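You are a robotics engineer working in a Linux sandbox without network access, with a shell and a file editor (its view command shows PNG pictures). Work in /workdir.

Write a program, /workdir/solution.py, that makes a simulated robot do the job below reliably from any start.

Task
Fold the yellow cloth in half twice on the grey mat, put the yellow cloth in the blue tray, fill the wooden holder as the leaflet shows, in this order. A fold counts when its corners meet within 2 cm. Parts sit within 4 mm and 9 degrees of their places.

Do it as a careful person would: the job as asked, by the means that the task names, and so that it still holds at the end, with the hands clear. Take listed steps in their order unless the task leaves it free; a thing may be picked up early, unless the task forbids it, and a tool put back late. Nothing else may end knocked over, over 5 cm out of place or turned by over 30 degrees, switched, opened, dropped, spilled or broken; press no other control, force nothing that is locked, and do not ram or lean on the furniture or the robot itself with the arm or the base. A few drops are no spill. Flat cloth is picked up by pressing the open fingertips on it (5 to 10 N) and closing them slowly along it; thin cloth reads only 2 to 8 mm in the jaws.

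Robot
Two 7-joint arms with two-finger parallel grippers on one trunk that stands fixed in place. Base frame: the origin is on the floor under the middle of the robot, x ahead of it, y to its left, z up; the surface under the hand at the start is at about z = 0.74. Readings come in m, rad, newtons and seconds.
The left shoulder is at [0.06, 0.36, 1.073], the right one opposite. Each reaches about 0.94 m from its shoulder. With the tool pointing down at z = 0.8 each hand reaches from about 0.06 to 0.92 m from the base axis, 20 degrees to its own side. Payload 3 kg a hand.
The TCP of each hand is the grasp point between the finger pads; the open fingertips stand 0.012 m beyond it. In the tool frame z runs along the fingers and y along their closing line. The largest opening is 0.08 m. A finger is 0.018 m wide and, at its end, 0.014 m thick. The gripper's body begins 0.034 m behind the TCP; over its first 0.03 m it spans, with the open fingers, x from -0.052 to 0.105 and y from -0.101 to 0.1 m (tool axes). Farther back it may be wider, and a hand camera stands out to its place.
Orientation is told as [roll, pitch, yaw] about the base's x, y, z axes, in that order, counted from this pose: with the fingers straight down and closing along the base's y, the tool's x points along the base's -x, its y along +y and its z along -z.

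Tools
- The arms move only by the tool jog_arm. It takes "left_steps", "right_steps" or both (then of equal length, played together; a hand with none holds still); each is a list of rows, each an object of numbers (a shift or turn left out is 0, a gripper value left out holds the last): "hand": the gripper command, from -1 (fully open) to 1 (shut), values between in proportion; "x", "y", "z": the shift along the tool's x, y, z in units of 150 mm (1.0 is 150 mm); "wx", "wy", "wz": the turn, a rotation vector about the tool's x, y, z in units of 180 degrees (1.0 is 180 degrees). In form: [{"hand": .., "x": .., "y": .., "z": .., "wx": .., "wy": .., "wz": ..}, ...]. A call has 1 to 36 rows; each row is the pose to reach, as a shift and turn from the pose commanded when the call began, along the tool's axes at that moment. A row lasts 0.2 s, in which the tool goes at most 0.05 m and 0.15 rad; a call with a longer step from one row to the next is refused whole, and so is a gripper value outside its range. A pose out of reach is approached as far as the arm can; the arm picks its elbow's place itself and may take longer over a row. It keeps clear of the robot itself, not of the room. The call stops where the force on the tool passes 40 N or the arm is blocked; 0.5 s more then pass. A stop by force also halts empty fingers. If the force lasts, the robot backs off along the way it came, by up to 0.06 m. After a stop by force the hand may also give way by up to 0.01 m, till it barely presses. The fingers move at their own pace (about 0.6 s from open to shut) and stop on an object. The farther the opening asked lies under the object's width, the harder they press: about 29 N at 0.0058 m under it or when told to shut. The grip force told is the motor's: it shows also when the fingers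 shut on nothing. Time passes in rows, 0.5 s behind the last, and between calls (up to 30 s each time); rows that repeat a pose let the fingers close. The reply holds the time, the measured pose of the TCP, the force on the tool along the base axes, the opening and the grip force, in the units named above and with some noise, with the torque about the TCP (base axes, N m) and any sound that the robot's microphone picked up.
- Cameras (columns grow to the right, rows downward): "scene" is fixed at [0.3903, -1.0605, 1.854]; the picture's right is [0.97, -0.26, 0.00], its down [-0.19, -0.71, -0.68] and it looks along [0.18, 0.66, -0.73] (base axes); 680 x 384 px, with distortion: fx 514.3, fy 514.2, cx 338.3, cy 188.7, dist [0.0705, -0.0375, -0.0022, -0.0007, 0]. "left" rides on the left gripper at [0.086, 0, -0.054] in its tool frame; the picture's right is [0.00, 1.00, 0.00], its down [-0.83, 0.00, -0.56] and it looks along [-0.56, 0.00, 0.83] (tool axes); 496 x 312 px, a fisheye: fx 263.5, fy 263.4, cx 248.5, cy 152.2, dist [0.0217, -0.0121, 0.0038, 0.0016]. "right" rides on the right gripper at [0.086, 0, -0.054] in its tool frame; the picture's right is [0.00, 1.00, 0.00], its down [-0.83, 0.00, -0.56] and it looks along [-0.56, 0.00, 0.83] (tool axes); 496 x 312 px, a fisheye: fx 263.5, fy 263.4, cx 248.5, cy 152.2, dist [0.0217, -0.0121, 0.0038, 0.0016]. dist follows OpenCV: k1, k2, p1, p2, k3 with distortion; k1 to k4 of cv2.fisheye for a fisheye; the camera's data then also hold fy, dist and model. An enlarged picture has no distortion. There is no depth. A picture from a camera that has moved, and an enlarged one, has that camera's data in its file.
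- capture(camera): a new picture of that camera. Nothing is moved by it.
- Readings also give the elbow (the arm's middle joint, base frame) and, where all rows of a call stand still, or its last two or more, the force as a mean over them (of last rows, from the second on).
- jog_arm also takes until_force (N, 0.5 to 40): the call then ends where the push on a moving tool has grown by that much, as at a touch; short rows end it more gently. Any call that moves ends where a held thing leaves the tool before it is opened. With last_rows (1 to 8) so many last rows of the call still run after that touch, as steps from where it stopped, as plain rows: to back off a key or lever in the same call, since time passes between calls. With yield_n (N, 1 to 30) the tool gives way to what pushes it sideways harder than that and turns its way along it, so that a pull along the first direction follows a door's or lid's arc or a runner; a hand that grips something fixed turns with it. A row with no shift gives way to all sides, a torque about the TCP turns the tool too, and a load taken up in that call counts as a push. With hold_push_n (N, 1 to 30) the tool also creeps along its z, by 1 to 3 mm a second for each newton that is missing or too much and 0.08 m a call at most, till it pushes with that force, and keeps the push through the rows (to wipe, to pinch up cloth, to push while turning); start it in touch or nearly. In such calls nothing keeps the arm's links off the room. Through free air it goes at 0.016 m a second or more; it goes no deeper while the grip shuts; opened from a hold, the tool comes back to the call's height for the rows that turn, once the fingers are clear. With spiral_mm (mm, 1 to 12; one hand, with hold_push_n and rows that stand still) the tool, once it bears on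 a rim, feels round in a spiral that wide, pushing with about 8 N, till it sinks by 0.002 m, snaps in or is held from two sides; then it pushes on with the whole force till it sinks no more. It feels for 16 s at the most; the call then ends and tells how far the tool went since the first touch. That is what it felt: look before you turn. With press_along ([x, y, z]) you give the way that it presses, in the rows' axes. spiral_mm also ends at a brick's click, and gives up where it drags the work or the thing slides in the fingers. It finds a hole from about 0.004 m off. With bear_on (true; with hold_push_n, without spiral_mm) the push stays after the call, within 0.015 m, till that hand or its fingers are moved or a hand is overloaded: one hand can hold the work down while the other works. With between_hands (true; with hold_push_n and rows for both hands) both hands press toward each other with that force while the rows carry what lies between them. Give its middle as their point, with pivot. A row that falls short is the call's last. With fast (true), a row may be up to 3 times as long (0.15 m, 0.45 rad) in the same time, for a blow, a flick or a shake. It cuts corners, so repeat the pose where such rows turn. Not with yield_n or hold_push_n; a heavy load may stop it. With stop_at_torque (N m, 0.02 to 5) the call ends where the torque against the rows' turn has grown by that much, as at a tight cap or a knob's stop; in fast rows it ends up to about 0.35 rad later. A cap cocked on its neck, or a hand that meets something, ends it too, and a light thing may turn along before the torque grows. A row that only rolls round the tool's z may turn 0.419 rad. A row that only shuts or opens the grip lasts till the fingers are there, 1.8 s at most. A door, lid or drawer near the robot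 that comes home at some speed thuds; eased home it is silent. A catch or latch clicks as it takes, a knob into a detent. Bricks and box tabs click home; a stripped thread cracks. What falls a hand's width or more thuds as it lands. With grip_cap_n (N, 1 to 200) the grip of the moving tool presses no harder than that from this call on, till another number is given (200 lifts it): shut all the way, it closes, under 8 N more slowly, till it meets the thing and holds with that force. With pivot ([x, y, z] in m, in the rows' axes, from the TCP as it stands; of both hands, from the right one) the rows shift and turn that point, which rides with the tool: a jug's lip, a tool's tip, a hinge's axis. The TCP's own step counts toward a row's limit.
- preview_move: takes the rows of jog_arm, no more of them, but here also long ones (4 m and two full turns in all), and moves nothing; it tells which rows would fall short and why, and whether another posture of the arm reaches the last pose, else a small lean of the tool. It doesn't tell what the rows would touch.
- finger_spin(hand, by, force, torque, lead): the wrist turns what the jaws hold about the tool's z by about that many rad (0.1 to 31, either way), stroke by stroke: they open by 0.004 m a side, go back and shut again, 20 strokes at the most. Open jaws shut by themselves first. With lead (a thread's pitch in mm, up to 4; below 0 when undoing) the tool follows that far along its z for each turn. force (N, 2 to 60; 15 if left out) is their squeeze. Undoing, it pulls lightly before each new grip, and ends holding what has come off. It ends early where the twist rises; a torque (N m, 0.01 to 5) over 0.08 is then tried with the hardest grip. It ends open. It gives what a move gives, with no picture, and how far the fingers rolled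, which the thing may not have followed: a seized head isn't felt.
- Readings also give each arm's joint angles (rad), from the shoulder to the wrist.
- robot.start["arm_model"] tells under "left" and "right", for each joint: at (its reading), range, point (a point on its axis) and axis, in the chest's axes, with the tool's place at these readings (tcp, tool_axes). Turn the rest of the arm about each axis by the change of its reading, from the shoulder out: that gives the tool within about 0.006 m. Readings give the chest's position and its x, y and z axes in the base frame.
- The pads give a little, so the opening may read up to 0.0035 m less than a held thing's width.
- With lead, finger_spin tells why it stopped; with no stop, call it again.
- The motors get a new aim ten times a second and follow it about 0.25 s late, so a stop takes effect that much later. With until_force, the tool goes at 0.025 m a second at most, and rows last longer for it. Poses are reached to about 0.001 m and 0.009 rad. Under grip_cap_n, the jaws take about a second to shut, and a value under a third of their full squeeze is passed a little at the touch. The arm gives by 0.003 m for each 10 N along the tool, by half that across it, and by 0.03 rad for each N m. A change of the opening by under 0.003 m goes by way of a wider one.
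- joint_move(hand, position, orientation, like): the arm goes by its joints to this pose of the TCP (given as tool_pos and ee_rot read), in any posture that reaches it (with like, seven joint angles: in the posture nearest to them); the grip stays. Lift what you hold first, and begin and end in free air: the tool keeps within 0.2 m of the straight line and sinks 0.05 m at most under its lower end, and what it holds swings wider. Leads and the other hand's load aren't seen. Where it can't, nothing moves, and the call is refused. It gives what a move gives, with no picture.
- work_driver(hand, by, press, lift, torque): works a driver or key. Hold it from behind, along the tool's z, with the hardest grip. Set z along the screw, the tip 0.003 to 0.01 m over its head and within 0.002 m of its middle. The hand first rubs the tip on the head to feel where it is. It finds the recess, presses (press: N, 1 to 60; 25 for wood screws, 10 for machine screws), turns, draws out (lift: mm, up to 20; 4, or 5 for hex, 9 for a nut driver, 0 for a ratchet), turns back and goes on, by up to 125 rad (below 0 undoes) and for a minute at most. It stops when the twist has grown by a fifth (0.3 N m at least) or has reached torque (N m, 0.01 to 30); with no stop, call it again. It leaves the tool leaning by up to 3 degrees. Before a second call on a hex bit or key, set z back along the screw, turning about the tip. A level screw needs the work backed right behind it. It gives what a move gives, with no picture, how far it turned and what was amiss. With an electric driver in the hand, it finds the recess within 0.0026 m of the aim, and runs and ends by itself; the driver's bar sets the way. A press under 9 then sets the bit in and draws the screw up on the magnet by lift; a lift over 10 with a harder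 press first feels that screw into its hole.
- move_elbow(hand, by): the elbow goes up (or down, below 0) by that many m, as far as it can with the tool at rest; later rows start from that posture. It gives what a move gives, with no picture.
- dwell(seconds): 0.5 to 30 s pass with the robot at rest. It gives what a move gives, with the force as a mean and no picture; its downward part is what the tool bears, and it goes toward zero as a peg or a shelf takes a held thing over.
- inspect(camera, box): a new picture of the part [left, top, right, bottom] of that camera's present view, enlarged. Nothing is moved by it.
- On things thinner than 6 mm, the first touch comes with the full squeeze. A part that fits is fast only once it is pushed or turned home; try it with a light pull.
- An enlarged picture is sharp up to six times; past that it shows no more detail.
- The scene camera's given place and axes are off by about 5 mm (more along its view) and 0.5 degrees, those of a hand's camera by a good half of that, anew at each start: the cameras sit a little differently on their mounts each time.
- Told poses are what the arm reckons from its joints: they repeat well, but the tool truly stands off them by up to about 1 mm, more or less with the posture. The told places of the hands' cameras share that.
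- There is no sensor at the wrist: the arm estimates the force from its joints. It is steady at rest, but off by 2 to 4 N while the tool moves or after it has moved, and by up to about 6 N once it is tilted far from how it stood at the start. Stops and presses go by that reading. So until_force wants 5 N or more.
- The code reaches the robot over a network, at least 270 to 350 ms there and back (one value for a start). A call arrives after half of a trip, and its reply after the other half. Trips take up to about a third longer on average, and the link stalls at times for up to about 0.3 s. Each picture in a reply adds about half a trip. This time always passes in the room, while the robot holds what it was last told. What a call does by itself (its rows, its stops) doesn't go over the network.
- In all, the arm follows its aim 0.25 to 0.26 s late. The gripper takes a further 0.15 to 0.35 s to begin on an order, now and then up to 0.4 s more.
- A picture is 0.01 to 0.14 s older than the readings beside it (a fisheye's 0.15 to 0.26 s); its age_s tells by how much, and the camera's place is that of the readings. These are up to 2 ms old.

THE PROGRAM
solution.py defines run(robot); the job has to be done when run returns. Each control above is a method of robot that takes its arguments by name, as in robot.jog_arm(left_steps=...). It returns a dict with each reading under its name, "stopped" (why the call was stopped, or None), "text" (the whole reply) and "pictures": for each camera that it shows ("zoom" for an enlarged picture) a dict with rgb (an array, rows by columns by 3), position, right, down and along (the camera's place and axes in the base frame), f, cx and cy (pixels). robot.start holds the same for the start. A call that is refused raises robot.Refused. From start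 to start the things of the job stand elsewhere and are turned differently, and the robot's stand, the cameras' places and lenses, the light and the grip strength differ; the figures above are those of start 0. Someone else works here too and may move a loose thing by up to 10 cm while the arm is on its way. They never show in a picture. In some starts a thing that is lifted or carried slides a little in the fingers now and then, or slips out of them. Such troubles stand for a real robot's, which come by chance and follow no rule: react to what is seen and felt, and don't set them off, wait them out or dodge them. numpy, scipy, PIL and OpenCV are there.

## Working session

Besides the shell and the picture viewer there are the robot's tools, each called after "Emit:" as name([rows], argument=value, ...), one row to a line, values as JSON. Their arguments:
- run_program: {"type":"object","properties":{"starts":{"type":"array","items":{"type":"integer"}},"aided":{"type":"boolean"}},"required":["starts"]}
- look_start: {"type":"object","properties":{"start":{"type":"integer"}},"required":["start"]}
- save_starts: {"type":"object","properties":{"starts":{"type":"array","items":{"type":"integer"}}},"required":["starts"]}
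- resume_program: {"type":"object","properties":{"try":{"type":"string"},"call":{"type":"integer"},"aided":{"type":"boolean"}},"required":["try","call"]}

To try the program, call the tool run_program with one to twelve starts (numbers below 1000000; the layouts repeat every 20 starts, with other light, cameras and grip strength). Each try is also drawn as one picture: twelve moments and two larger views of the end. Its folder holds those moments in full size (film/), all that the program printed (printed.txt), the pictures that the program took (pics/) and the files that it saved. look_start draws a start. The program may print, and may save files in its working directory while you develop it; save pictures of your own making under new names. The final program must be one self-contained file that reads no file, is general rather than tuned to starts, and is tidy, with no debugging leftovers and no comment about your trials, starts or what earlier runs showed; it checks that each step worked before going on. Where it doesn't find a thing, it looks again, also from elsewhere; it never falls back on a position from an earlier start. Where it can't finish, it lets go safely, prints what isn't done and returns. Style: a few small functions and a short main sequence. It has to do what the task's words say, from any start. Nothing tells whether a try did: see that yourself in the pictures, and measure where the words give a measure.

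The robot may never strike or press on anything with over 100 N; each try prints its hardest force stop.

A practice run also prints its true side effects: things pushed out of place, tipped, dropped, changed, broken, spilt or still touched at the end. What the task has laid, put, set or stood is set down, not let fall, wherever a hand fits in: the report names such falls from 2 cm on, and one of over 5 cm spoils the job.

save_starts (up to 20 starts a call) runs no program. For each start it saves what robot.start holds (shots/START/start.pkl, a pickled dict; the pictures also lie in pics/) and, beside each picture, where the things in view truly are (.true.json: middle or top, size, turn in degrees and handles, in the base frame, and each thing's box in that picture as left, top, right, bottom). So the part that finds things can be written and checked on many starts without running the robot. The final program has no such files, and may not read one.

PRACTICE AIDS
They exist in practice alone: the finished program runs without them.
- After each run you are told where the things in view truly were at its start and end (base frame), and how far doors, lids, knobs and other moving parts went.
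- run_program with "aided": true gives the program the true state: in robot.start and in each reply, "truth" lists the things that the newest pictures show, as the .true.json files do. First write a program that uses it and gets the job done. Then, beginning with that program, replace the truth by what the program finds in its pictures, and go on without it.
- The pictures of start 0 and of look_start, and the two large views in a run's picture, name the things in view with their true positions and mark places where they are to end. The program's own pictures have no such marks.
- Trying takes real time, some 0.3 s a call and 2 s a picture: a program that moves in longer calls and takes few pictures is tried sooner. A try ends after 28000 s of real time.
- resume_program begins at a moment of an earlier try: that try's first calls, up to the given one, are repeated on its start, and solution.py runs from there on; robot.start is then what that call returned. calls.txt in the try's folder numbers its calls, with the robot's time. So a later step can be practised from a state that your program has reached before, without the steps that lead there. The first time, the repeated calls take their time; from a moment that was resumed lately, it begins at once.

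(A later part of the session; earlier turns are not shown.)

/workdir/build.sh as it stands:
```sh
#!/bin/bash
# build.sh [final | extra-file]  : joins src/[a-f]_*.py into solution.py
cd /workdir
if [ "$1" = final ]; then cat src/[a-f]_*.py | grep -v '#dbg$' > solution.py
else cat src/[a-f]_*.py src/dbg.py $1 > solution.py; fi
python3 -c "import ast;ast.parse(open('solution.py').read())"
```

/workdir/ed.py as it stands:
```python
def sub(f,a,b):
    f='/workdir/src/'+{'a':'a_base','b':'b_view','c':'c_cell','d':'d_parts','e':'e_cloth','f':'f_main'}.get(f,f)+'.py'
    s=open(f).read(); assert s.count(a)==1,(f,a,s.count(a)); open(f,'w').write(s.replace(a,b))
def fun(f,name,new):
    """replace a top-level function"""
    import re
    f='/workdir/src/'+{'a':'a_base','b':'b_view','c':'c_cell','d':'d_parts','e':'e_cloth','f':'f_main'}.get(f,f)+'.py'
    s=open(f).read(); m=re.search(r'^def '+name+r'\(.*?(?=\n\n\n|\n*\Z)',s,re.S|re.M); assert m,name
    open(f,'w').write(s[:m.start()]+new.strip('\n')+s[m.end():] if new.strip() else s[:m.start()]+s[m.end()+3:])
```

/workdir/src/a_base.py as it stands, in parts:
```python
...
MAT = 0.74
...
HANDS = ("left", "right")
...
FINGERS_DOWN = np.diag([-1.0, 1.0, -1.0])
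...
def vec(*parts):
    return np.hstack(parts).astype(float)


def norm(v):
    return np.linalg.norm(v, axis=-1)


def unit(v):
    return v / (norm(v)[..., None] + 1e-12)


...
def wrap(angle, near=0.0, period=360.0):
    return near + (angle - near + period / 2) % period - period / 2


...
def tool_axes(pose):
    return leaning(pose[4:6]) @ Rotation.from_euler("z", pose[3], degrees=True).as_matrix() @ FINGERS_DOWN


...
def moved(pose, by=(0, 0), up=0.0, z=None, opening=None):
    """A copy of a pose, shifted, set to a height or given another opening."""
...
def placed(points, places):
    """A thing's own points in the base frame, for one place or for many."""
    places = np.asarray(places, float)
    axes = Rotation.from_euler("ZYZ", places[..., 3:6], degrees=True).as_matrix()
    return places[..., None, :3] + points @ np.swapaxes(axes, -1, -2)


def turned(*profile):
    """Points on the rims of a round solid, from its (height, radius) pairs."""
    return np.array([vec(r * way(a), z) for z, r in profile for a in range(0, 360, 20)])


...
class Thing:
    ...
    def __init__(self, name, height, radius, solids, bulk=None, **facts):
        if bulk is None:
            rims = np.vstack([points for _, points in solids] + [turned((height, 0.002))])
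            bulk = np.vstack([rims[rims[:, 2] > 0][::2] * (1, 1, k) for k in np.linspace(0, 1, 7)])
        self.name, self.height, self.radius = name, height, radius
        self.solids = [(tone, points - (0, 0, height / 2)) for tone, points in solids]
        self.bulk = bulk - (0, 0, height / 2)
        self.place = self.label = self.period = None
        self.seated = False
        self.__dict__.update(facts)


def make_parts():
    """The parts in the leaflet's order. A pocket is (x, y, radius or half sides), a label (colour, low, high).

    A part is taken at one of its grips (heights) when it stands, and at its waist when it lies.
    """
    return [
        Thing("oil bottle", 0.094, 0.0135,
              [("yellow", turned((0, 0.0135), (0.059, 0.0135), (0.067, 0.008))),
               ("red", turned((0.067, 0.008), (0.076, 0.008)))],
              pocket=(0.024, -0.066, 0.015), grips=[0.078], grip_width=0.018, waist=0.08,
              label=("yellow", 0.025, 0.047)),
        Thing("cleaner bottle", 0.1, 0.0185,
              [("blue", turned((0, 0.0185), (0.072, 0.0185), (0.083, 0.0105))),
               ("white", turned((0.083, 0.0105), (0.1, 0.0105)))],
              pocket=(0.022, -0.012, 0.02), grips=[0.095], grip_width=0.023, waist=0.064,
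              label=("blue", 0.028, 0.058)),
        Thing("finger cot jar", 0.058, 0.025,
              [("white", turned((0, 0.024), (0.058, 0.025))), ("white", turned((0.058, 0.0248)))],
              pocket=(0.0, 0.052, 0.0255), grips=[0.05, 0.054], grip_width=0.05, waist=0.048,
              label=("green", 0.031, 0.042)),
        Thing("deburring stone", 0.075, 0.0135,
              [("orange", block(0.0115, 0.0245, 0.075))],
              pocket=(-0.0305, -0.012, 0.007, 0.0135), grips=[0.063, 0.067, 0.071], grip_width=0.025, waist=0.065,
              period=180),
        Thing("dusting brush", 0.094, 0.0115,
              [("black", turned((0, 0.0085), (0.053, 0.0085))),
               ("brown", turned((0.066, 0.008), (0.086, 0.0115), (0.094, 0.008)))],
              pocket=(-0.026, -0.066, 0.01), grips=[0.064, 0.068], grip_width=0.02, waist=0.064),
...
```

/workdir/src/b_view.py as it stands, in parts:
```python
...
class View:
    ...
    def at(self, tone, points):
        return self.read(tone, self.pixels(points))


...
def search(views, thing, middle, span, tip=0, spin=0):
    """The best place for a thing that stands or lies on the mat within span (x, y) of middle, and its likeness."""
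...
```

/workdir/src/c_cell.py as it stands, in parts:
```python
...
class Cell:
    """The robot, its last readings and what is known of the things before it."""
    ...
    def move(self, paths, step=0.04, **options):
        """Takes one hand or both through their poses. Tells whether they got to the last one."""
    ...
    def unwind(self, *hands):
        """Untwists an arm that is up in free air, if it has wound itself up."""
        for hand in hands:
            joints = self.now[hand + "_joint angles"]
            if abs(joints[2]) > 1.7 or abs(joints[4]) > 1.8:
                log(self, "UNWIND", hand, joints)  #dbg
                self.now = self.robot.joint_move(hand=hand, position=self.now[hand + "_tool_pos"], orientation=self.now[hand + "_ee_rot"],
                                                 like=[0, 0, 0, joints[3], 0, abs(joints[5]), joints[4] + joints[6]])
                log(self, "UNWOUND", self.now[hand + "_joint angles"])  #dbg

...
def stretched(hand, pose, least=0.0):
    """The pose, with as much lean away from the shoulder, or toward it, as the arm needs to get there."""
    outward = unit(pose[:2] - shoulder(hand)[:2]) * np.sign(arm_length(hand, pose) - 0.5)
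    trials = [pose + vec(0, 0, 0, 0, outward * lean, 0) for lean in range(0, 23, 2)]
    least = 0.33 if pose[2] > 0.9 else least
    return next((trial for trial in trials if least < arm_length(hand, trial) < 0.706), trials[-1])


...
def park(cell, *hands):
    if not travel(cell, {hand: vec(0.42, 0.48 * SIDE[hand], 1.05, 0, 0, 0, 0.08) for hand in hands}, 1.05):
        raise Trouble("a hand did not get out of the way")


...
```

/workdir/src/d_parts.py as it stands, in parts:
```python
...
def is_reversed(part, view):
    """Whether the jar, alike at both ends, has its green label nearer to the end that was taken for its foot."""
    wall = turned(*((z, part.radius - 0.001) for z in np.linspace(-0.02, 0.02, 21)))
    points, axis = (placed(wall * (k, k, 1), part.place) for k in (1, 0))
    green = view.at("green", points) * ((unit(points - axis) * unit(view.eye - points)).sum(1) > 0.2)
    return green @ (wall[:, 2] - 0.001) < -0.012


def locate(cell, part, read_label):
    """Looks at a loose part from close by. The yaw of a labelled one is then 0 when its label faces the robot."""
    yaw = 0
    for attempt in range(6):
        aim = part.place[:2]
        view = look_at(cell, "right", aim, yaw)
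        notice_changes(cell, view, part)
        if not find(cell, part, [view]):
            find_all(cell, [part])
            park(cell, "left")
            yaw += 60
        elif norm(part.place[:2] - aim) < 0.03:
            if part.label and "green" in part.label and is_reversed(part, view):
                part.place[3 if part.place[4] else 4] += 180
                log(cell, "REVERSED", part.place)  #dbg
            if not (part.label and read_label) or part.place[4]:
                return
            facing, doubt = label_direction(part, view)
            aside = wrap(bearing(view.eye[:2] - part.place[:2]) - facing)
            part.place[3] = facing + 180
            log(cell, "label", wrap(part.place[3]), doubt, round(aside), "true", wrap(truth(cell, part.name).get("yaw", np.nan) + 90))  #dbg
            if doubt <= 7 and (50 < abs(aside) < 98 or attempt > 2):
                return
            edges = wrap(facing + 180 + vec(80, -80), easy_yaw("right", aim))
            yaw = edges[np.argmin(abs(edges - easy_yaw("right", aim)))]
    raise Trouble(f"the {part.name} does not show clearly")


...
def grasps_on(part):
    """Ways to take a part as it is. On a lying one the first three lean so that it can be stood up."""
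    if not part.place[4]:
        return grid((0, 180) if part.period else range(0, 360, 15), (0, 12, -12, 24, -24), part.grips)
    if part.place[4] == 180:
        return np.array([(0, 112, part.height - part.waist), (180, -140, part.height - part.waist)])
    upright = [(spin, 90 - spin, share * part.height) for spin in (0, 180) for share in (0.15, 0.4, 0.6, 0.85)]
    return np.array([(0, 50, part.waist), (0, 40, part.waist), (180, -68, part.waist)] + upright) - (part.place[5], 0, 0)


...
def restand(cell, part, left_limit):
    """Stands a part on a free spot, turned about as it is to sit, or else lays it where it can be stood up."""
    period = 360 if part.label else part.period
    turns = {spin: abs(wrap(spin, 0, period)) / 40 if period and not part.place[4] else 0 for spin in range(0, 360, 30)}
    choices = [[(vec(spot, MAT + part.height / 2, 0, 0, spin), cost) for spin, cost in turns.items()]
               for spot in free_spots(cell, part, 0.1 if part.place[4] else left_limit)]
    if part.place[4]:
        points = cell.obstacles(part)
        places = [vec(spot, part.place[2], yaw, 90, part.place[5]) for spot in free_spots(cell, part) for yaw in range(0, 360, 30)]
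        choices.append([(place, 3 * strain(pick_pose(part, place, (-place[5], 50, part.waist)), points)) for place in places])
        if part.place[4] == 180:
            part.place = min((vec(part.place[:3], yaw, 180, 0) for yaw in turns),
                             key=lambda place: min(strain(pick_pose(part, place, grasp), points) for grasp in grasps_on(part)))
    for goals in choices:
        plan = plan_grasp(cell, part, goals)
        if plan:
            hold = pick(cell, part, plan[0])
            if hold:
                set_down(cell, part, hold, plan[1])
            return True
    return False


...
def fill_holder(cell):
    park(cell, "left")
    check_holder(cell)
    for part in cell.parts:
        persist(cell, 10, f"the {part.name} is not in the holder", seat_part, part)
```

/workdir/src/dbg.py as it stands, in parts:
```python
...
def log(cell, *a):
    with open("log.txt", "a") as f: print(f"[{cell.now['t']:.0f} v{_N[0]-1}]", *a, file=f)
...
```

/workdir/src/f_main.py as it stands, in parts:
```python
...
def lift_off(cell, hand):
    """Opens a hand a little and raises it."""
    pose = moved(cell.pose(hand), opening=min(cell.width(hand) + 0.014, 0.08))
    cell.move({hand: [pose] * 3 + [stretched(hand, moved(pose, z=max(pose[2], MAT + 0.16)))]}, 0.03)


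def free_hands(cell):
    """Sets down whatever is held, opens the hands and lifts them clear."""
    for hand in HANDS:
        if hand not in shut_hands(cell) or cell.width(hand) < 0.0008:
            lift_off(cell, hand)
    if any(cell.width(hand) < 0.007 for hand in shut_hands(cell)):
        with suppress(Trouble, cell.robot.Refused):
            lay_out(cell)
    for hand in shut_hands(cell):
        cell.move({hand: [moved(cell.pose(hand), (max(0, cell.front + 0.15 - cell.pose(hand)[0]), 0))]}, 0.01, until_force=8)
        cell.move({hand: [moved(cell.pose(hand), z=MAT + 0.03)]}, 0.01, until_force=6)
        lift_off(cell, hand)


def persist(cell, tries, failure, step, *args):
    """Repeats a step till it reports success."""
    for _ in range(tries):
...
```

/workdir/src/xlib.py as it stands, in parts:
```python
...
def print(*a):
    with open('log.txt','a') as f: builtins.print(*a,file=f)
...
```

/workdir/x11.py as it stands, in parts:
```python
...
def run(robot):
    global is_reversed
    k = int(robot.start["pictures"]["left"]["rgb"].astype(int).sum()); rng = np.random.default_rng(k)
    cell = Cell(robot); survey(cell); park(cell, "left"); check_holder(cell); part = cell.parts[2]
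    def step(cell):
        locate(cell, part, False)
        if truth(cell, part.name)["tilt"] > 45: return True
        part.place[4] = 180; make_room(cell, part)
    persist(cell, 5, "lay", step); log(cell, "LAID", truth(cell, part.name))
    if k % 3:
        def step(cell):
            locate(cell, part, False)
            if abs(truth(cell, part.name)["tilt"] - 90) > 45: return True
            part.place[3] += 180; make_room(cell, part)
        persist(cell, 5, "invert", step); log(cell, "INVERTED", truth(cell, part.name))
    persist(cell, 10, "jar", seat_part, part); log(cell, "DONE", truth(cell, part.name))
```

```bash
cd /workdir && cat > p.py <<'EOF'
from ed import *
sub('a','''    A part is taken at one of its grips (heights) when it stands, and at its waist when it lies.
''','''    A part is taken at one of its grips (heights) when it stands, and at its waist, at a slant, when it lies.
''')
sub('a','''        self.seated = False
''','''        self.seated, self.slant = False, 50
''')
sub('a','''grip_width=0.05, waist=0.048,
''','''grip_width=0.05, waist=0.048, slant=40,
''')
sub('d','On a lying one the first three lean','On a lying one the first two lean')
sub('d','[(0, 50, part.waist), (0, 40, part.waist), (180, -68, part.waist)]','[(0, part.slant, part.waist), (180, -68, part.waist)]')
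sub('d','(-place[5], 50, part.waist)','(-place[5], part.slant, part.waist)')
fun('d','is_reversed','''
def tell_ends(part, view, known):
    """Settles which way round the jar, alike at both ends, is: by its label, which is nearer to the lid, else as known."""
    if part.place[4] == known[4] == 90:
        part.place[3] = wrap(part.place[3], known[3], 180)
    wall = turned(*((z, part.radius - 0.001) for z in np.linspace(-0.02, 0.02, 21)))
    points, axis = (placed(wall * (k, k, 1), part.place) for k in (1, 0))
    green = view.at("green", points) * ((unit(points - axis) * unit(view.eye - points)).sum(1) > 0.2)
    if green @ (wall[:, 2] - 0.001) < -0.012:
        part.place[3 if part.place[4] else 4] += 180
''')
sub('d','''    yaw = 0
    for attempt in range(6):''','''    yaw, known = 0, part.place.copy()
    for attempt in range(6):''')
sub('d','''            if part.label and "green" in part.label and is_reversed(part, view):
                part.place[3 if part.place[4] else 4] += 180
                log(cell, "REVERSED", part.place)  #dbg
''','''            if part.label and "green" in part.label:
                tell_ends(part, view, known)
                log(cell, "ENDS", part.place)  #dbg
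''')
sub('d','persist(cell, 10, f"the {part.name}','persist(cell, 14, f"the {part.name}')
EOF
PYTHONPATH=. python3 p.py && sed -i '/global is_reversed/d' x11.py && ./build.sh x11.py; cat lg.sh; cat sm.py
```

```text
#!/bin/bash
# lg.sh run starts... : cloth part of the log
r=$1; shift
for s in "$@"; do echo "== $s"; grep -v "seen\|label\|plan \|gripped\|in hand\|set down\|edges\|over rim\|lowered\|SEATED" runs/${r}_start$s/log.txt | sed 's/np.int64//g;s/np.float64//g' | sed -E 's/([0-9]\.[0-9]{4})[0-9]+/\1/g' | cut -c1-${W:-170}; done
"""sm.py run [starts] : one line per stage with the corners relative to the bottom right one"""
import sys,glob,re
import numpy as np
for d in sorted(glob.glob(f'runs/{sys.argv[1]}_*')):
    if sys.argv[2:] and d.split('start')[1] not in sys.argv[2:]: continue
    out=[]
    for l in open(d+'/log.txt'):
        w=l.split('] ',1)[-1].split()
        if not w: continue
        m=re.search(r'open ([\d.]+) d (\d+) (\d+) (\d+)',l)
        if w[0]=='VAR': out.append(' '.join(re.findall(r': (-?[\d.]+)',l)))
        elif w[0] in('STOP','SHORT','UNWIND'): out.append(w[0]+'@'+l[1:].split()[0])
        elif w[0]=='TROUBLE': out.append('!'+'_'.join(w[2:7]))
        elif w[0]=='STEP': out.append({'spread':'SP','gather':'GA','fold':'F','turn_strip':'TU','fold_once':'F1','fold_again':'F2','stow':'ST','sweep':'SW'}[w[1]])
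        elif w[0]=='SCOOP': out.append('w'+'/'.join(str(round(float(x)*1e3,1)) for x in re.search(r'SCOOP \[(.*?)\]',l)[1].split(',')))
        elif w[0]=='LOOK' and m:
            t=f'v{re.search(r" v(-?[0-9]+)",l)[1]}:'+(f'({m[2]},{m[3]},{m[4]})' if int(m[2])<45 else f'o{m[1]}')
            if out and t.split(':')[1]==out[-1].split(':')[-1] and out[-1][0]=='v': out.pop()
            out.append(t)
    print(d.split('start')[1],' '.join(out))
```

Emit:
run_program(starts=[2440,2442,2463,2465,2467,2469,2474,2476], aided=true)

```text
start 2440: the program ran to its end; ended at 198 s after 97 calls; force stops 0; side effects: none; picture: runs/056_start2440/film.png
truly, at the start (base frame, m): yellow cloth middle [0.63, 0.098, 0.755], its own corners [[0.652, 0.12, 0.741], [0.682, 0.06, 0.741], [0.52, 0.056, 0.741], [0.588, 0.225, 0.743]], 27% lying open; grey mat top [0.78, 0.045, 0.74], turned -90.0 degrees; cloth tray top [0.591, 0.393, 0.744], turned -106.0 degrees; finger cot jar middle [0.632, -0.468, 0.769], turned -78.0 degrees; cleaner bottle middle [0.516, -0.148, 0.79], turned -97.0 degrees; oil bottle middle [0.49, -0.287, 0.787], turned -133.0 degrees; dusting brush middle [0.547, -0.328, 0.787], turned -91.0 degrees; deburring stone middle [0.575, -0.149, 0.777], turned -40.0 degrees; wooden holder middle [0.705, -0.285, 0.754], turned -90.0 degrees; blue tray middle [0.591, 0.393, 0.754], turned -106.0 degrees
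truly, at the end (base frame, m): yellow cloth middle [0.63, 0.098, 0.755], its own corners [[0.652, 0.12, 0.741], [0.682, 0.06, 0.741], [0.52, 0.056, 0.741], [0.588, 0.225, 0.743]], 27% lying open; grey mat top [0.78, 0.045, 0.74], turned -90.0 degrees; cloth tray top [0.591, 0.393, 0.744], turned -106.0 degrees; finger cot jar middle [0.705, -0.232, 0.775], turned -92.0 degrees; cleaner bottle middle [0.516, -0.148, 0.79], turned -97.0 degrees; oil bottle middle [0.49, -0.287, 0.787], turned -133.0 degrees; dusting brush middle [0.547, -0.328, 0.787], turned -91.0 degrees; deburring stone middle [0.575, -0.149, 0.777], turned -40.0 degrees; wooden holder middle [0.705, -0.285, 0.754], turned -90.0 degrees; leaflet middle [0.964, -0.347, 0.873], turned -80.0 degrees; blue tray middle [0.591, 0.393, 0.754], turned -106.0 degrees

start 2442: the program ran to its end; ended at 135 s after 68 calls; force stops 0; side effects: none; picture: runs/056_start2442/film.png
truly, at the start (base frame, m): yellow cloth middle [0.775, 0.117, 0.758], its own corners [[0.789, 0.141, 0.745], [0.832, 0.084, 0.741], [0.676, 0.083, 0.741], [0.699, 0.249, 0.742]], 34% lying open; grey mat top [0.93, 0.095, 0.74], turned -90.0 degrees; cloth tray top [0.784, 0.411, 0.744], turned -67.0 degrees; finger cot jar middle [0.678, -0.413, 0.769], turned 155.0 degrees; cleaner bottle middle [0.667, -0.159, 0.79], turned 149.0 degrees; oil bottle middle [0.81, -0.373, 0.787], turned -108.0 degrees; dusting brush middle [0.653, -0.237, 0.787], turned -105.0 degrees; deburring stone middle [0.745, -0.16, 0.777], turned -38.0 degrees; wooden holder middle [0.855, -0.235, 0.754], turned -90.0 degrees
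truly, at the end (base frame, m): yellow cloth middle [0.775, 0.117, 0.758], its own corners [[0.789, 0.141, 0.745], [0.832, 0.084, 0.741], [0.676, 0.083, 0.741], [0.699, 0.249, 0.742]], 34% lying open; grey mat top [0.93, 0.095, 0.74], turned -90.0 degrees; cloth tray top [0.784, 0.411, 0.744], turned -67.0 degrees; finger cot jar middle [0.854, -0.182, 0.775], turned -91.0 degrees; cleaner bottle middle [0.667, -0.159, 0.79], turned 149.0 degrees; oil bottle middle [0.81, -0.373, 0.787], turned -108.0 degrees; dusting brush middle [0.653, -0.237, 0.787], turned -105.0 degrees; deburring stone middle [0.745, -0.16, 0.777], turned -38.0 degrees; wooden holder middle [0.855, -0.235, 0.754], turned -90.0 degrees; leaflet middle [1.071, -0.17, 0.873], turned -76.0 degrees

start 2463: the program ran to its end; ended at 162 s after 84 calls; force stops 0; side effects: none; picture: runs/056_start2463/film.png
truly, at the start (base frame, m): yellow cloth middle [0.722, 0.027, 0.757], its own corners [[0.718, 0.045, 0.741], [0.781, 0.016, 0.741], [0.678, -0.082, 0.741], [0.595, 0.093, 0.742]], 31% lying open; grey mat top [0.88, 0.045, 0.74], turned -90.0 degrees; cloth tray top [0.845, 0.363, 0.744], turned -110.0 degrees; finger cot jar middle [0.654, -0.267, 0.769], turned 81.0 degrees; cleaner bottle middle [0.592, -0.069, 0.79], turned -98.0 degrees; oil bottle middle [0.709, -0.173, 0.787], turned 44.0 degrees; dusting brush middle [0.686, -0.36, 0.787], turned -86.0 degrees; deburring stone middle [0.594, -0.198, 0.777], turned -65.0 degrees; blue tray middle [0.845, 0.363, 0.754], turned -110.0 degrees; wooden holder middle [0.805, -0.285, 0.754], turned -90.0 degrees
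truly, at the end (base frame, m): yellow cloth middle [0.722, 0.027, 0.757], its own corners [[0.718, 0.045, 0.741], [0.781, 0.016, 0.741], [0.678, -0.082, 0.741], [0.595, 0.093, 0.742]], 31% lying open; grey mat top [0.88, 0.045, 0.74], turned -90.0 degrees; cloth tray top [0.845, 0.363, 0.744], turned -110.0 degrees; finger cot jar middle [0.806, -0.232, 0.775], turned -90.0 degrees; cleaner bottle middle [0.592, -0.069, 0.79], turned -98.0 degrees; oil bottle middle [0.709, -0.173, 0.787], turned 44.0 degrees; dusting brush middle [0.686, -0.36, 0.787], turned -86.0 degrees; deburring stone middle [0.763, -0.098, 0.777], turned -90.0 degrees; wooden holder middle [0.805, -0.285, 0.754], turned -90.0 degrees; leaflet middle [1.056, -0.201, 0.873], turned -75.0 degrees

start 2465: the program ran to its end; ended at 129 s after 66 calls; force stops 0; side effects: none; picture: runs/056_start2465/film.png
truly, at the start (base frame, m): yellow cloth middle [0.725, 0.081, 0.757], its own corners [[0.713, 0.114, 0.745], [0.777, 0.083, 0.741], [0.685, -0.024, 0.741], [0.592, 0.135, 0.742]], 30% lying open; grey mat top [0.83, 0.045, 0.74], turned -90.0 degrees; cloth tray top [0.794, 0.265, 0.744], turned -90.0 degrees; finger cot jar middle [0.604, -0.414, 0.769], turned -152.0 degrees; cleaner bottle middle [0.625, -0.064, 0.79], turned 98.0 degrees; oil bottle middle [0.596, -0.239, 0.787], turned 154.0 degrees; dusting brush middle [0.55, -0.321, 0.787], turned -109.0 degrees; deburring stone middle [0.652, -0.243, 0.777], turned -70.0 degrees; blue tray middle [0.794, 0.265, 0.754], turned -90.0 degrees; wooden holder middle [0.755, -0.285, 0.754], turned -90.0 degrees
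truly, at the end (base frame, m): yellow cloth middle [0.725, 0.081, 0.757], its own corners [[0.713, 0.114, 0.745], [0.777, 0.083, 0.741], [0.685, -0.024, 0.741], [0.592, 0.135, 0.742]], 30% lying open; grey mat top [0.83, 0.045, 0.74], turned -90.0 degrees; cloth tray top [0.794, 0.265, 0.744], turned -90.0 degrees; finger cot jar middle [0.754, -0.234, 0.775], turned -91.0 degrees; cleaner bottle middle [0.625, -0.064, 0.79], turned 98.0 degrees; oil bottle middle [0.596, -0.239, 0.787], turned 154.0 degrees; dusting brush middle [0.55, -0.321, 0.787], turned -109.0 degrees; deburring stone middle [0.652, -0.243, 0.777], turned -70.0 degrees; wooden holder middle [0.755, -0.285, 0.754], turned -90.0 degrees; leaflet middle [1.038, -0.18, 0.873], turned -98.0 degrees

start 2467: the program crashed; ended at 83 s after 47 calls; force stops 0; side effects: none; picture: runs/056_start2467/film.png
truly, at the start (base frame, m): yellow cloth middle [0.714, 0.106, 0.758], its own corners [[0.72, 0.129, 0.743], [0.766, 0.077, 0.741], [0.625, 0.044, 0.741], [0.611, 0.206, 0.742]], 29% lying open; grey mat top [0.88, 0.045, 0.74], turned -90.0 degrees; cloth tray top [0.828, 0.415, 0.744], turned -122.0 degrees; finger cot jar middle [0.589, -0.444, 0.769], turned 74.0 degrees; cleaner bottle middle [0.813, -0.14, 0.79], turned 68.0 degrees; oil bottle middle [0.731, -0.444, 0.787], turned 56.0 degrees; dusting brush middle [0.674, -0.264, 0.787], turned -123.0 degrees; deburring stone middle [0.719, -0.153, 0.777], turned -35.0 degrees; wooden holder middle [0.805, -0.285, 0.754], turned -90.0 degrees
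truly, at the end (base frame, m): yellow cloth middle [0.714, 0.106, 0.758], its own corners [[0.72, 0.129, 0.743], [0.766, 0.077, 0.741], [0.625, 0.044, 0.741], [0.611, 0.206, 0.742]], 29% lying open; grey mat top [0.88, 0.045, 0.74], turned -90.0 degrees; cloth tray top [0.828, 0.415, 0.744], turned -122.0 degrees; finger cot jar middle [0.606, -0.513, 0.764], turned -151.0 degrees; cleaner bottle middle [0.813, -0.14, 0.79], turned 68.0 degrees; oil bottle middle [0.731, -0.444, 0.787], turned 56.0 degrees; dusting brush middle [0.674, -0.264, 0.787], turned -123.0 degrees; deburring stone middle [0.719, -0.153, 0.777], turned -35.0 degrees; wooden holder middle [0.805, -0.285, 0.754], turned -90.0 degrees
Trying again: a hand did not get to where it was sent
Trying again: a hand did not get to where it was sent
Trying again: a hand did not get to where it was sent
Trying again: a hand did not get to where it was sent
Traceback (most recent call last):
  File "solution.py", line 1603, in run
    persist(cell, 5, "lay", step); log(cell, "LAID", truth(cell, part.name))
    ~~~~~~~^^^^^^^^^^^^^^^^^^^^^^
  File "solution.py", line 1529, in persist
    raise Trouble(failure)
<run_path>.Trouble: lay

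start 2469: the program ran to its end; ended at 235 s after 113 calls; force stops 0; side effects: none; picture: runs/056_start2469/film.png
truly, at the start (base frame, m): yellow cloth middle [0.693, -0.011, 0.757], its own corners [[0.691, 0.01, 0.741], [0.748, -0.035, 0.741], [0.619, -0.102, 0.741], [0.586, 0.082, 0.741]], 30% lying open; grey mat top [0.88, -0.005, 0.74], turned -90.0 degrees; cloth tray top [0.846, 0.258, 0.744], turned -127.0 degrees; finger cot jar middle [0.668, -0.166, 0.769], turned 146.0 degrees; cleaner bottle middle [0.66, -0.432, 0.79], turned 107.0 degrees; oil bottle middle [0.577, -0.156, 0.787], turned -97.0 degrees; dusting brush middle [0.647, -0.345, 0.787], turned -59.0 degrees; deburring stone middle [0.67, -0.302, 0.777], turned -38.0 degrees; wooden holder middle [0.805, -0.335, 0.754], turned -90.0 degrees
truly, at the end (base frame, m): yellow cloth middle [0.693, -0.011, 0.757], its own corners [[0.691, 0.01, 0.741], [0.748, -0.035, 0.741], [0.619, -0.102, 0.741], [0.586, 0.082, 0.741]], 30% lying open; grey mat top [0.88, -0.005, 0.74], turned -90.0 degrees; cloth tray top [0.846, 0.258, 0.744], turned -127.0 degrees; finger cot jar middle [0.806, -0.285, 0.775], turned -90.0 degrees; cleaner bottle middle [0.66, -0.432, 0.79], turned 107.0 degrees; oil bottle middle [0.635, -0.523, 0.787], turned -97.0 degrees; dusting brush middle [0.647, -0.345, 0.787], turned -59.0 degrees; deburring stone middle [0.67, -0.302, 0.777], turned -38.0 degrees; wooden holder middle [0.805, -0.335, 0.754], turned -90.0 degrees; leaflet middle [1.051, -0.301, 0.873], turned -90.0 degrees

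start 2474: the program ran to its end; ended at 131 s after 65 calls; force stops 0; side effects: none; picture: runs/056_start2474/film.png
truly, at the start (base frame, m): yellow cloth middle [0.652, 0.016, 0.756], its own corners [[0.652, 0.034, 0.741], [0.718, 0.004, 0.741], [0.604, -0.085, 0.741], [0.513, 0.068, 0.742]], 29% lying open; grey mat top [0.78, -0.005, 0.74], turned -90.0 degrees; cloth tray top [0.613, 0.374, 0.744], turned -119.0 degrees; finger cot jar middle [0.672, -0.162, 0.769], turned 56.0 degrees; cleaner bottle middle [0.592, -0.477, 0.79], turned -169.0 degrees; oil bottle middle [0.543, -0.37, 0.787], turned -104.0 degrees; dusting brush middle [0.599, -0.278, 0.787], turned -119.0 degrees; deburring stone middle [0.494, -0.225, 0.777], turned -92.0 degrees; wooden holder middle [0.705, -0.335, 0.754], turned -90.0 degrees; blue tray middle [0.613, 0.374, 0.754], turned -119.0 degrees
truly, at the end (base frame, m): yellow cloth middle [0.652, 0.016, 0.756], its own corners [[0.652, 0.034, 0.741], [0.718, 0.004, 0.741], [0.604, -0.085, 0.741], [0.513, 0.068, 0.742]], 29% lying open; grey mat top [0.78, -0.005, 0.74], turned -90.0 degrees; cloth tray top [0.613, 0.374, 0.744], turned -119.0 degrees; finger cot jar middle [0.706, -0.283, 0.775], turned -90.0 degrees; cleaner bottle middle [0.592, -0.477, 0.79], turned -169.0 degrees; oil bottle middle [0.543, -0.37, 0.787], turned -104.0 degrees; dusting brush middle [0.599, -0.278, 0.787], turned -119.0 degrees; deburring stone middle [0.494, -0.225, 0.777], turned -92.0 degrees; wooden holder middle [0.705, -0.335, 0.754], turned -90.0 degrees; leaflet middle [0.885, -0.303, 0.873], turned -90.0 degrees; blue tray middle [0.613, 0.374, 0.754], turned -119.0 degrees
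Trying again: the finger cot jar slipped

start 2476: the program ran to its end; ended at 184 s after 96 calls; force stops 0; side effects: none; picture: runs/056_start2476/film.png
truly, at the start (base frame, m): yellow cloth middle [0.607, -0.014, 0.756], its own corners [[0.604, 0.008, 0.741], [0.661, -0.028, 0.741], [0.534, -0.109, 0.741], [0.497, 0.073, 0.742]], 29% lying open; grey mat top [0.78, -0.005, 0.74], turned -90.0 degrees; cloth tray top [0.63, 0.327, 0.744], turned -78.0 degrees; finger cot jar middle [0.653, -0.475, 0.769], turned 14.0 degrees; cleaner bottle middle [0.552, -0.192, 0.79], turned -171.0 degrees; oil bottle middle [0.464, -0.518, 0.787], turned 0.0 degrees; dusting brush middle [0.614, -0.319, 0.787], turned -117.0 degrees; deburring stone middle [0.51, -0.255, 0.777], turned -47.0 degrees; wooden holder middle [0.705, -0.335, 0.754], turned -90.0 degrees; blue tray middle [0.63, 0.327, 0.754], turned -78.0 degrees
truly, at the end (base frame, m): yellow cloth middle [0.607, -0.014, 0.756], its own corners [[0.604, 0.008, 0.741], [0.661, -0.028, 0.741], [0.534, -0.109, 0.741], [0.497, 0.073, 0.742]], 29% lying open; grey mat top [0.78, -0.005, 0.74], turned -90.0 degrees; cloth tray top [0.63, 0.327, 0.744], turned -78.0 degrees; finger cot jar middle [0.706, -0.283, 0.775], turned -89.0 degrees; cleaner bottle middle [0.552, -0.192, 0.79], turned -171.0 degrees; oil bottle middle [0.464, -0.518, 0.787], turned 0.0 degrees; dusting brush middle [0.614, -0.319, 0.787], turned -117.0 degrees; deburring stone middle [0.51, -0.255, 0.777], turned -47.0 degrees; wooden holder middle [0.705, -0.335, 0.754], turned -90.0 degrees; leaflet middle [0.958, -0.304, 0.873], turned -84.0 degrees; blue tray middle [0.63, 0.327, 0.754], turned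 -78.0 degrees
```

```bash
cd /workdir && grep -v "seen" runs/056_start2467/log.txt | cut -c1-620 | head -40; tail -30 runs/056_start2467/joints.txt | sed 's/l \[.*\] r/r/' | cut -c1-220
```

```text
[13 v5] edges 0.5260000000000002 -0.5939999999999999 [array([ 0.0012, -0.0012, -0.0036]), array([ 0.001 , -0.0013, -0.0016])]
[28 v7] ENDS [ 0.5895 -0.4438  0.769   0.      0.      0.    ]
[28 v7] plan finger cot jar 16.71 [ 180.   -140.      0.01] [  0.606  -0.514   0.769 300.     90.      0.   ] [ 0.5895 -0.4438  0.788  30.     34.641  20.      0.068 ] [  0.5965  -0.4975   0.769  120.      25.     -43.3013   0.    ]
[41 v8] gripped 0.0477 [-0.0005  0.0004  0.0009  0.1842 -0.2899  0.2562 -0.068 ] {'centre': [0.588, -0.444, 0.769], 'yaw': 75.0, 'tilt': 0, 'foot_top_z': [0.74, 0.798]}
[50 v9] set down [-0.0003 -0.0007 -0.0055 -0.0186 -0.1828 -0.1191  0.    ] {'centre': [0.606, -0.514, 0.764], 'yaw': -151.0, 'tilt': 90, 'foot_top_z': [0.729, 0.8]}
[54 v9] LAG [[0.001, 0.001, 0.01, -0.527, -0.871, -0.172]] ['right hand out of reach, approached as far as the arm can: row 5 (row 5: joint 6, 7 at its end (1 is at the shoulder); short by 0.01 m and 0.0 rad)'] {'right': array([  0.5958,  -0.4974,   0.885 , 119.885 ,  24.5445, -43.7185,   0.062 ])} [[0.541, 0.698, -0.422, 2.135, 1.672, -0.571, -3.63]]
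[58 v9] LAG [[0.002, -0.011, 0.002, -79.241, -17.354, 28.72]] ['right hand out of reach, approached as far as the arm can: row 8 (row 8: joint 6, 7 at its end (1 is at the shoulder); short by 0.002 m and 0.07 rad)'] {'right': array([ 0.596, -0.514,  0.885,  0.   ,  0.   ,  0.   ,  0.08 ])} [[0.093, 0.559, -0.066, 1.941, 2.147, -0.572, -3.643]]
[60 v9] SHORT [[0.002, -0.011, 0.002, -79.241, -17.354, 28.72]]
[60 v9] TROUBLE a hand did not get to where it was sent
[63 v9] LAG [[0.002, 0.001, 0.009, 0.241, -0.505, 0.053]] ['right hand out of reach, approached as far as the arm can: row 4 (row 4: joint 6, 7 at its end (1 is at the shoulder); short by 0.009 m and 0.0 rad)'] {'right': array([  0.5937,  -0.5034,   0.9   ,  79.2408,  17.3539, -28.72  ,   0.08  ])} [[0.093, 0.536, -0.066, 1.957, 2.142, -0.571, -3.637]]
[66 v9] LAG [[0.005, -0.009, -0.004, -70.157, -16.707, 25.647]] ['right hand out of reach, approached as far as the arm can: row 3 (row 3: joint 6, 7 at its end (1 is at the shoulder); short by 0.002 m and 0.052 rad)'] {'right': array([ 0.596, -0.514,  0.885,  0.   ,  0.   ,  0.   ,  0.08 ])} [[0.019, 0.534, -0.019, 1.918, 2.25, -0.567, -3.622]]
[68 v9] SHORT [[0.005, -0.009, -0.003, -70.148, -16.652, 25.628]]
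[68 v9] TROUBLE a hand did not get to where it was sent
[72 v9] LAG [[0.006, -0.009, -0.013, -70.145, -17.06, 25.928]] ['right hand out of reach, approached as far as the arm can: row 2 (row 2: joint 6, 7 at its end (1 is at the shoulder); short by 0.002 m and 0.122 rad)'] {'right': array([ 0.596, -0.514,  0.885,  0.   ,  0.   ,  0.   ,  0.08 ])} [[0.017, 0.511, -0.014, 1.929, 2.244, -0.578, -3.622]]
[74 v9] SHORT [[0.006, -0.009, -0.013, -70.145, -17.06, 25.928]]
[74 v9] TROUBLE a hand did not get to where it was sent
[79 v9] LAG [[0.007, -0.009, -0.012, -63.705, -16.202, 23.656]] ['right hand out of reach, approached as far as the arm can: row 3 (row 3: joint 6, 7 at its end (1 is at the shoulder); short by 0.002 m and 0.122 rad)'] {'right': array([ 0.596, -0.514,  0.885,  0.   ,  0.   ,  0.   ,  0.08 ])} [[-0.038, 0.513, 0.021, 1.899, 2.325, -0.579, -3.613]]
[80 v9] SHORT [[0.007, -0.009, -0.012, -63.748, -16.121, 23.59]]
[80 v9] TROUBLE a hand did not get to where it was sent
1.2 4.9 [] r [0.5195, -0.0993, 1.0998] [0.229, 0.065, 0.251, 1.88, 0.101, 1.433, 0.457] [1.6, 0.4, 0.9] 
4.9 8.7 [] r [0.6703, -0.101, 1.1] [0.23, 0.557, 0.206, 1.178, 0.0, 1.656, 0.421] [1.3, -0.3, 1.3] 
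8.7 12.7 [] r [0.6708, -0.42, 1.0991] [-0.12, 0.363, 0.035, 1.463, -0.028, 1.576, -0.084] [1.1, 0.0, 0.2] 
12.7 21.4 [] r [0.671, -0.4195, 1.0994] [-0.12, 0.363, 0.037, 1.463, -0.028, 1.576, -0.084] [1.8, 0.5, 0.0] 
21.4 24.1 [] r [0.7666, -0.2857, 0.9095] [0.044, 0.674, 0.077, 1.508, -0.059, 0.967, 0.14] [1.5, -1.4, 0.8] 
24.1 27.5 [] r [0.5808, -0.445, 0.885] [-0.182, 0.234, 0.021, 2.304, -0.009, 0.602, -0.154] [1.6, -0.5, 0.4] 
27.5 31.5 [] r [0.5893, -0.4434, 0.8383] [-0.874, 0.463, 0.735, 2.3, 1.714, 0.175, -2.475] [-0.5, -2.0, 2.3] 
31.5 33.9 [] r [0.5901, -0.4439, 0.8382] [-0.88, 0.464, 0.735, 2.3, 1.71, 0.185, -2.473] [-0.4, -2.0, 1.4] 
33.9 36.7 ['until_force'] r [0.5896, -0.4447, 0.7876] [-0.813, 0.607, 0.648, 2.21, 1.916, 0.175, -2.749] [-0.1, -1.8, 0.5] 
36.7 37.7 [] r [0.5893, -0.4432, 0.7877] [-0.805, 0.606, 0.644, 2.208, 1.927, 0.164, -2.754] [0.1, -2.0, -0.2] 
37.7 40.7 [] r [0.589, -0.4434, 0.7889] [-0.819, 0.606, 0.656, 2.217, 1.881, 0.169, -2.717] [0.4, -1.3, 0.5] 
40.7 45.2 [] r [0.5966, -0.4972, 0.7937] [0.799, 1.054, -0.667, 2.053, 1.813, -0.314, -3.478] [-0.8, -5.5, -1.5] 
45.2 46.8 [] r [0.5956, -0.4971, 0.7918] [0.852, 1.089, -0.71, 2.07, 1.808, -0.269, -3.423] [-0.8, -6.0, -1.3] 
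46.8 49.6 ['until_force'] r [0.5958, -0.4974, 0.7637] [0.834, 1.161, -0.682, 2.033, 1.782, -0.264, -3.362] [-0.9, -5.9, -1.0] stopped in row 8 (right hand): the force on the tool changed
49.6 52.1 [] r [0.596, -0.4964, 0.7637] [0.827, 1.155, -0.675, 2.03, 1.78, -0.271, -3.365] [-1.1, -5.5, -1.7] 
52.1 54.0 [] r [0.5946, -0.4983, 0.8752] [0.541, 0.698, -0.422, 2.135, 1.672, -0.571, -3.63] [-1.3, -5.9, -1.6] 
55.3 58.2 [] r [0.5937, -0.5034, 0.8834] [0.093, 0.559, -0.066, 1.941, 2.147, -0.572, -3.643] [-0.1, -4.5, -0.6] 
59.6 61.3 [] r [0.5937, -0.5034, 0.8834] [0.093, 0.559, -0.066, 1.941, 2.145, -0.572, -3.643] [-0.1, -4.7, -0.8] 
61.3 63.3 [] r [0.5922, -0.5039, 0.891] [0.093, 0.536, -0.066, 1.957, 2.142, -0.571, -3.637] [-0.1, -4.6, -1.0] 
64.7 66.3 [] r [0.5913, -0.5049, 0.8886] [0.019, 0.534, -0.019, 1.918, 2.25, -0.567, -3.622] [-0.4, -3.1, -0.3] 
67.7 69.3 [] r [0.5913, -0.505, 0.8885] [0.019, 0.534, -0.019, 1.918, 2.25, -0.567, -3.622] [-0.3, -3.2, -0.2] 
69.3 71.2 [] r [0.5895, -0.5053, 0.8987] [0.017, 0.51, -0.016, 1.93, 2.244, -0.576, -3.622] [-0.2, -2.8, -0.9] 
71.2 72.5 [] r [0.59, -0.5046, 0.8985] [0.017, 0.511, -0.014, 1.929, 2.244, -0.578, -3.622] [-0.1, -3.0, -0.4] 
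73.8 75.5 [] r [0.59, -0.5046, 0.8985] [0.017, 0.511, -0.014, 1.929, 2.244, -0.578, -3.622] [-0.1, -3.2, -0.2] 
75.5 77.2 [] r [0.5901, -0.5046, 0.8993] [0.016, 0.51, -0.012, 1.929, 2.246, -0.579, -3.625] [0.3, -3.1, -0.7] 
77.2 78.7 [] r [0.5894, -0.5052, 0.8972] [-0.038, 0.513, 0.021, 1.899, 2.325, -0.579, -3.613] [-0.5, -3.4, -0.4] 
80.0 81.7 [] r [0.5894, -0.5052, 0.8971] [-0.038, 0.513, 0.021, 1.899, 2.327, -0.579, -3.615] [-0.2, -3.6, -0.4] 
81.7 83.3 [] r [0.5889, -0.506, 0.8994] [-0.044, 0.508, 0.024, 1.901, 2.328, -0.583, -3.62] [0.0, -3.6, -0.7] 
```

```bash
cd /workdir && cat > p.py <<'EOF'
from ed import *
sub('c','''        """Untwists an arm that is up in free air, if it has wound itself up."""
        for hand in hands:
            joints = self.now[hand + "_joint angles"]
''','''        """Untwists an arm up in free air, if it has wound itself up."""
        for hand in hands:
            joints, pose = self.now[hand + "_joint angles"], self.pose(hand)
''')
sub('c','''                self.now = self.robot.joint_move(hand=hand, position=self.now[hand + "_tool_pos"], orientation=self.now[hand + "_ee_rot"],
''','''                pose = pose if pose[2] > 0.99 else stretched(hand, vec(pose[:2], 1.05, pose[3], 0, 0, 0))
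                turn = Rotation.from_matrix(tool_axes(pose) @ FINGERS_DOWN).as_euler("xyz")
                self.now = self.robot.joint_move(hand=hand, position=pose[:3].tolist(), orientation=turn.tolist(),
''')
sub('f','''        cell.move({hand: [moved(cell.pose(hand), z=MAT + 0.03)]}, 0.01, until_force=6)
        lift_off(cell, hand)
''','''        cell.move({hand: [moved(cell.pose(hand), z=MAT + 0.03)]}, 0.01, until_force=6)
        lift_off(cell, hand)
    if norm((cell.pose("left") - cell.pose("right"))[:2]) > 0.35:
        with suppress(cell.robot.Refused):
            cell.unwind(*HANDS)
''')
EOF
PYTHONPATH=. python3 p.py && ./build.sh x11.py; cat x8.py | tail -15
```

```text
            locate(cell, part, False); log(cell, "TOPPLED", part.name, a, truth(cell, part.name)); return

def run(robot):
    rng = np.random.default_rng(int(robot.start["pictures"]["left"]["rgb"].astype(int).sum()))
    cell = Cell(robot); survey(cell); park(cell, "left")
    for k in rng.permutation(5)[:4]:
        part = cell.parts[k]
        def step(cell):
            locate(cell, part, False)
            if not part.place[4]: log(cell, "STANDS", part.name, truth(cell, part.name)); return True
            make_room(cell, part)
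        try:
            topple(cell, part, rng)
            if part.place[4]: persist(cell, 4, "up", step)
        except Trouble as t: log(cell, "FAILED", part.name, t, truth(cell, part.name))
```

Emit:
run_program(starts=[2467], aided=true)

```text
start 2467: the program ran to its end; ended at 140 s after 68 calls; force stops 0; side effects: none; picture: runs/057_start2467/film.png
truly, at the start (base frame, m): yellow cloth middle [0.714, 0.106, 0.758], its own corners [[0.72, 0.129, 0.743], [0.766, 0.077, 0.741], [0.625, 0.044, 0.741], [0.611, 0.206, 0.742]], 29% lying open; grey mat top [0.88, 0.045, 0.74], turned -90.0 degrees; cloth tray top [0.828, 0.415, 0.744], turned -122.0 degrees; finger cot jar middle [0.589, -0.444, 0.769], turned 74.0 degrees; cleaner bottle middle [0.813, -0.14, 0.79], turned 68.0 degrees; oil bottle middle [0.731, -0.444, 0.787], turned 56.0 degrees; dusting brush middle [0.674, -0.264, 0.787], turned -123.0 degrees; deburring stone middle [0.719, -0.153, 0.777], turned -35.0 degrees; wooden holder middle [0.805, -0.285, 0.754], turned -90.0 degrees
truly, at the end (base frame, m): yellow cloth middle [0.714, 0.106, 0.758], its own corners [[0.72, 0.129, 0.743], [0.766, 0.077, 0.741], [0.625, 0.044, 0.741], [0.611, 0.206, 0.742]], 29% lying open; grey mat top [0.88, 0.045, 0.74], turned -90.0 degrees; cloth tray top [0.828, 0.415, 0.744], turned -122.0 degrees; finger cot jar middle [0.805, -0.234, 0.775], turned -96.0 degrees; cleaner bottle middle [0.813, -0.14, 0.79], turned 68.0 degrees; oil bottle middle [0.731, -0.444, 0.787], turned 56.0 degrees; dusting brush middle [0.674, -0.264, 0.787], turned -123.0 degrees; deburring stone middle [0.719, -0.153, 0.777], turned -35.0 degrees; wooden holder middle [0.805, -0.285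, 0.754], turned -90.0 degrees; leaflet middle [1.049, -0.162, 0.873], turned -88.0 degrees
```

```bash
cd /workdir && grep -v "seen" runs/057_start2467/log.txt | cut -c1-330 | head -40
```

```text
[13 v5] edges 0.5260000000000002 -0.5939999999999999 [array([ 0.0013, -0.0012, -0.0036]), array([ 0.001 , -0.0013, -0.0016])]
[26 v7] ENDS [ 0.5894 -0.4438  0.769   0.      0.      0.    ]
[26 v7] plan finger cot jar 16.72 [ 180.   -140.      0.01] [  0.616  -0.504   0.769 120.     90.      0.   ] [ 0.5894 -0.4438  0.788  30.     34.641  20.      0.068 ] [  0.6255  -0.5205   0.769  -60.     -25.      43.3013   0.    ]
[40 v8] gripped 0.0477 [ 0.0001 -0.      0.0004  0.1532 -0.0122  0.0063 -0.068 ] {'centre': [0.589, -0.444, 0.769], 'yaw': 74.0, 'tilt': 0, 'foot_top_z': [0.74, 0.798]}
[48 v9] set down [-0.0001 -0.     -0.005  -0.4232  0.0652  0.1834  0.    ] {'centre': [0.616, -0.504, 0.765], 'yaw': 30.0, 'tilt': 90, 'foot_top_z': [0.729, 0.8]}
[56 v10] ENDS [  0.6165  -0.5035   0.765  299.7939  90.       0.    ]
[56 v10] LAID {'centre': [0.616, -0.504, 0.764], 'yaw': 28.0, 'tilt': 89, 'foot_top_z': [0.729, 0.8]}
[59 v11] ENDS [  0.6166  -0.5034   0.765  299.8036  90.       0.    ]
[59 v11] plan finger cot jar 8.12 [ 0.    40.     0.048] [ 0.636 -0.484  0.769  0.     0.    30.   ] [  0.626   -0.5198   0.765  -60.1964 -24.8514  43.3867   0.068 ] [ 0.636 -0.484  0.788 30.    34.641 20.     0.   ]
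[73 v12] gripped 0.0477 [ 0.0001  0.0003 -0.0001 -0.1321  0.2203  0.0159 -0.068 ] {'centre': [0.616, -0.502, 0.765], 'yaw': 29.0, 'tilt': 89, 'foot_top_z': [0.729, 0.801]}
[81 v13] in hand [ 0.      0.0011 11.9766] 0.02 0.09 width 0.0477 true [ 0.0009  0.0008 -0.0019] 1
[85 v13] set down [-0.0006  0.0007  0.002   0.2237  0.0235  0.0958  0.    ] {'centre': [0.635, -0.483, 0.769], 'yaw': 77.0, 'tilt': 1, 'foot_top_z': [0.74, 0.798]}
[92 v14] ENDS [ 0.6362 -0.4839  0.769   0.      0.      0.    ]
[92 v14] label -178.0 50.0 179 true 167.0
[97 v15] ENDS [ 0.6352 -0.4839  0.769   0.      0.      0.    ]
[97 v15] label 168.0 2.0 -64 true 167.0
[97 v15] plan finger cot jar 7.12 [90.    0.    0.05] [ 0.8061 -0.2333  0.775   0.2274  0.      0.    ] [   0.6352   -0.4839    0.79   -102.        0.        0.        0.068 ] [ 0.8061 -0.2333  0.796  90.2274  0.      0.      0.    ]
[116 v16] gripped 0.0477 [-0.0002  0.0005  0.0001 -0.1012  0.1361  0.088  -0.068 ] {'centre': [0.636, -0.483, 0.769], 'yaw': 77.0, 'tilt': 0, 'foot_top_z': [0.74, 0.798]}
[124 v17] in hand [-0.0001  0.0011 -1.6965] 0.02 0.11 width 0.0474 true [ 0.0003 -0.0007 -0.0003] 1
[129 v17] over rim [ 0.0006  0.     -0.0001 -0.1369 -0.1733  0.5156  0.    ] [ 0.0011 -0.001   0.026 ]
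[131 v17] lowered [-0.0003  0.0007  0.0006  0.32   -0.0549 -0.1731  0.    ] [1.6, -1.5, 1.1] {'centre': [0.805, -0.234, 0.775], 'yaw': -96.0, 'tilt': 0, 'foot_top_z': [0.746, 0.804]}
[140 v18] SEATED finger cot jar 0.5439174726423904 {'centre': [0.805, -0.234, 0.775], 'yaw': -96.0, 'tilt': 0, 'foot_top_z': [0.746, 0.804]}
[140 v18] DONE {'centre': [0.805, -0.234, 0.775], 'yaw': -96.0, 'tilt': 0, 'foot_top_z': [0.746, 0.804]}
```

```bash
cd /workdir && python3 - <<'EOF'
import glob,re,collections
D=collections.defaultdict(list)
for f in sorted(glob.glob('runs/0[345]*/log.txt')):
    for l in open(f):
        m=re.search(r"SEATED (.*?) ([\d.e-]+) .*'yaw': (-?[\d.]+), 'tilt': (\d+)",l)
        if m: D[m[1]].append((round(float(m[3])),int(m[4]),f.split('/')[1]))
for k,v in D.items():
    if 'brush' in k: continue
    e=[(y+90+ (90 if 'stone' in k else 180))%(180 if 'stone' in k else 360)-(90 if 'stone' in k else 180) for y,t,f in v]
    print(k,sorted(collections.Counter(e).items()), 'tilt', collections.Counter(t for y,t,f in v))
    print('   ',[(f,x) for x,(y,t,f) in zip(e,v) if abs(x)>=5])
EOF
grep -n "" runs/056_start2467/calls.txt | sed -n 24,36p | cut -c1-150
```

```text
oil bottle [(-4, 2), (-3, 2), (-2, 6), (-1, 5), (0, 6), (1, 7), (2, 2), (3, 2), (4, 1)] tilt Counter({0: 33})
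    []
cleaner bottle [(-4, 1), (-3, 3), (-2, 5), (-1, 10), (0, 8), (1, 2), (2, 3), (3, 1)] tilt Counter({0: 33})
    []
finger cot jar [(-175, 1), (-6, 1), (-3, 1), (-2, 6), (-1, 11), (0, 20), (1, 5), (2, 3), (3, 1), (5, 1), (178, 1)] tilt Counter({0: 49, 180: 2})
    [('051_start2416', 5), ('054_start2442', 178), ('054_start2453', -175), ('057_start2467', -6)]
deburring stone [(-1, 3), (0, 23), (1, 4), (2, 1)] tilt Counter({0: 30, 180: 1})
    []
24:24 45.2 s jog_arm
25:25 45.6 s capture
26:26 46.8 s jog_arm
27:27 49.6 s jog_arm
28:28 52.1 s jog_arm
29:29 54.0 s jog_arm
30:30 55.3 s dwell
31:31 58.2 s jog_arm
32:32 59.6 s dwell
33:33 61.3 s jog_arm
34:34 63.3 s jog_arm
35:35 64.7 s dwell
36:36 66.3 s jog_arm
```

```bash
cd /workdir && cat > x12.py <<'EOF'

def run(robot):
    cell = Cell(robot); free_hands(cell); log(cell, cell.pose("right")); park(cell, "right"); log(cell, cell.pose("right"), cell.now["right_joint angles"])
EOF
./build.sh x12.py
```

```text
(no output)
```

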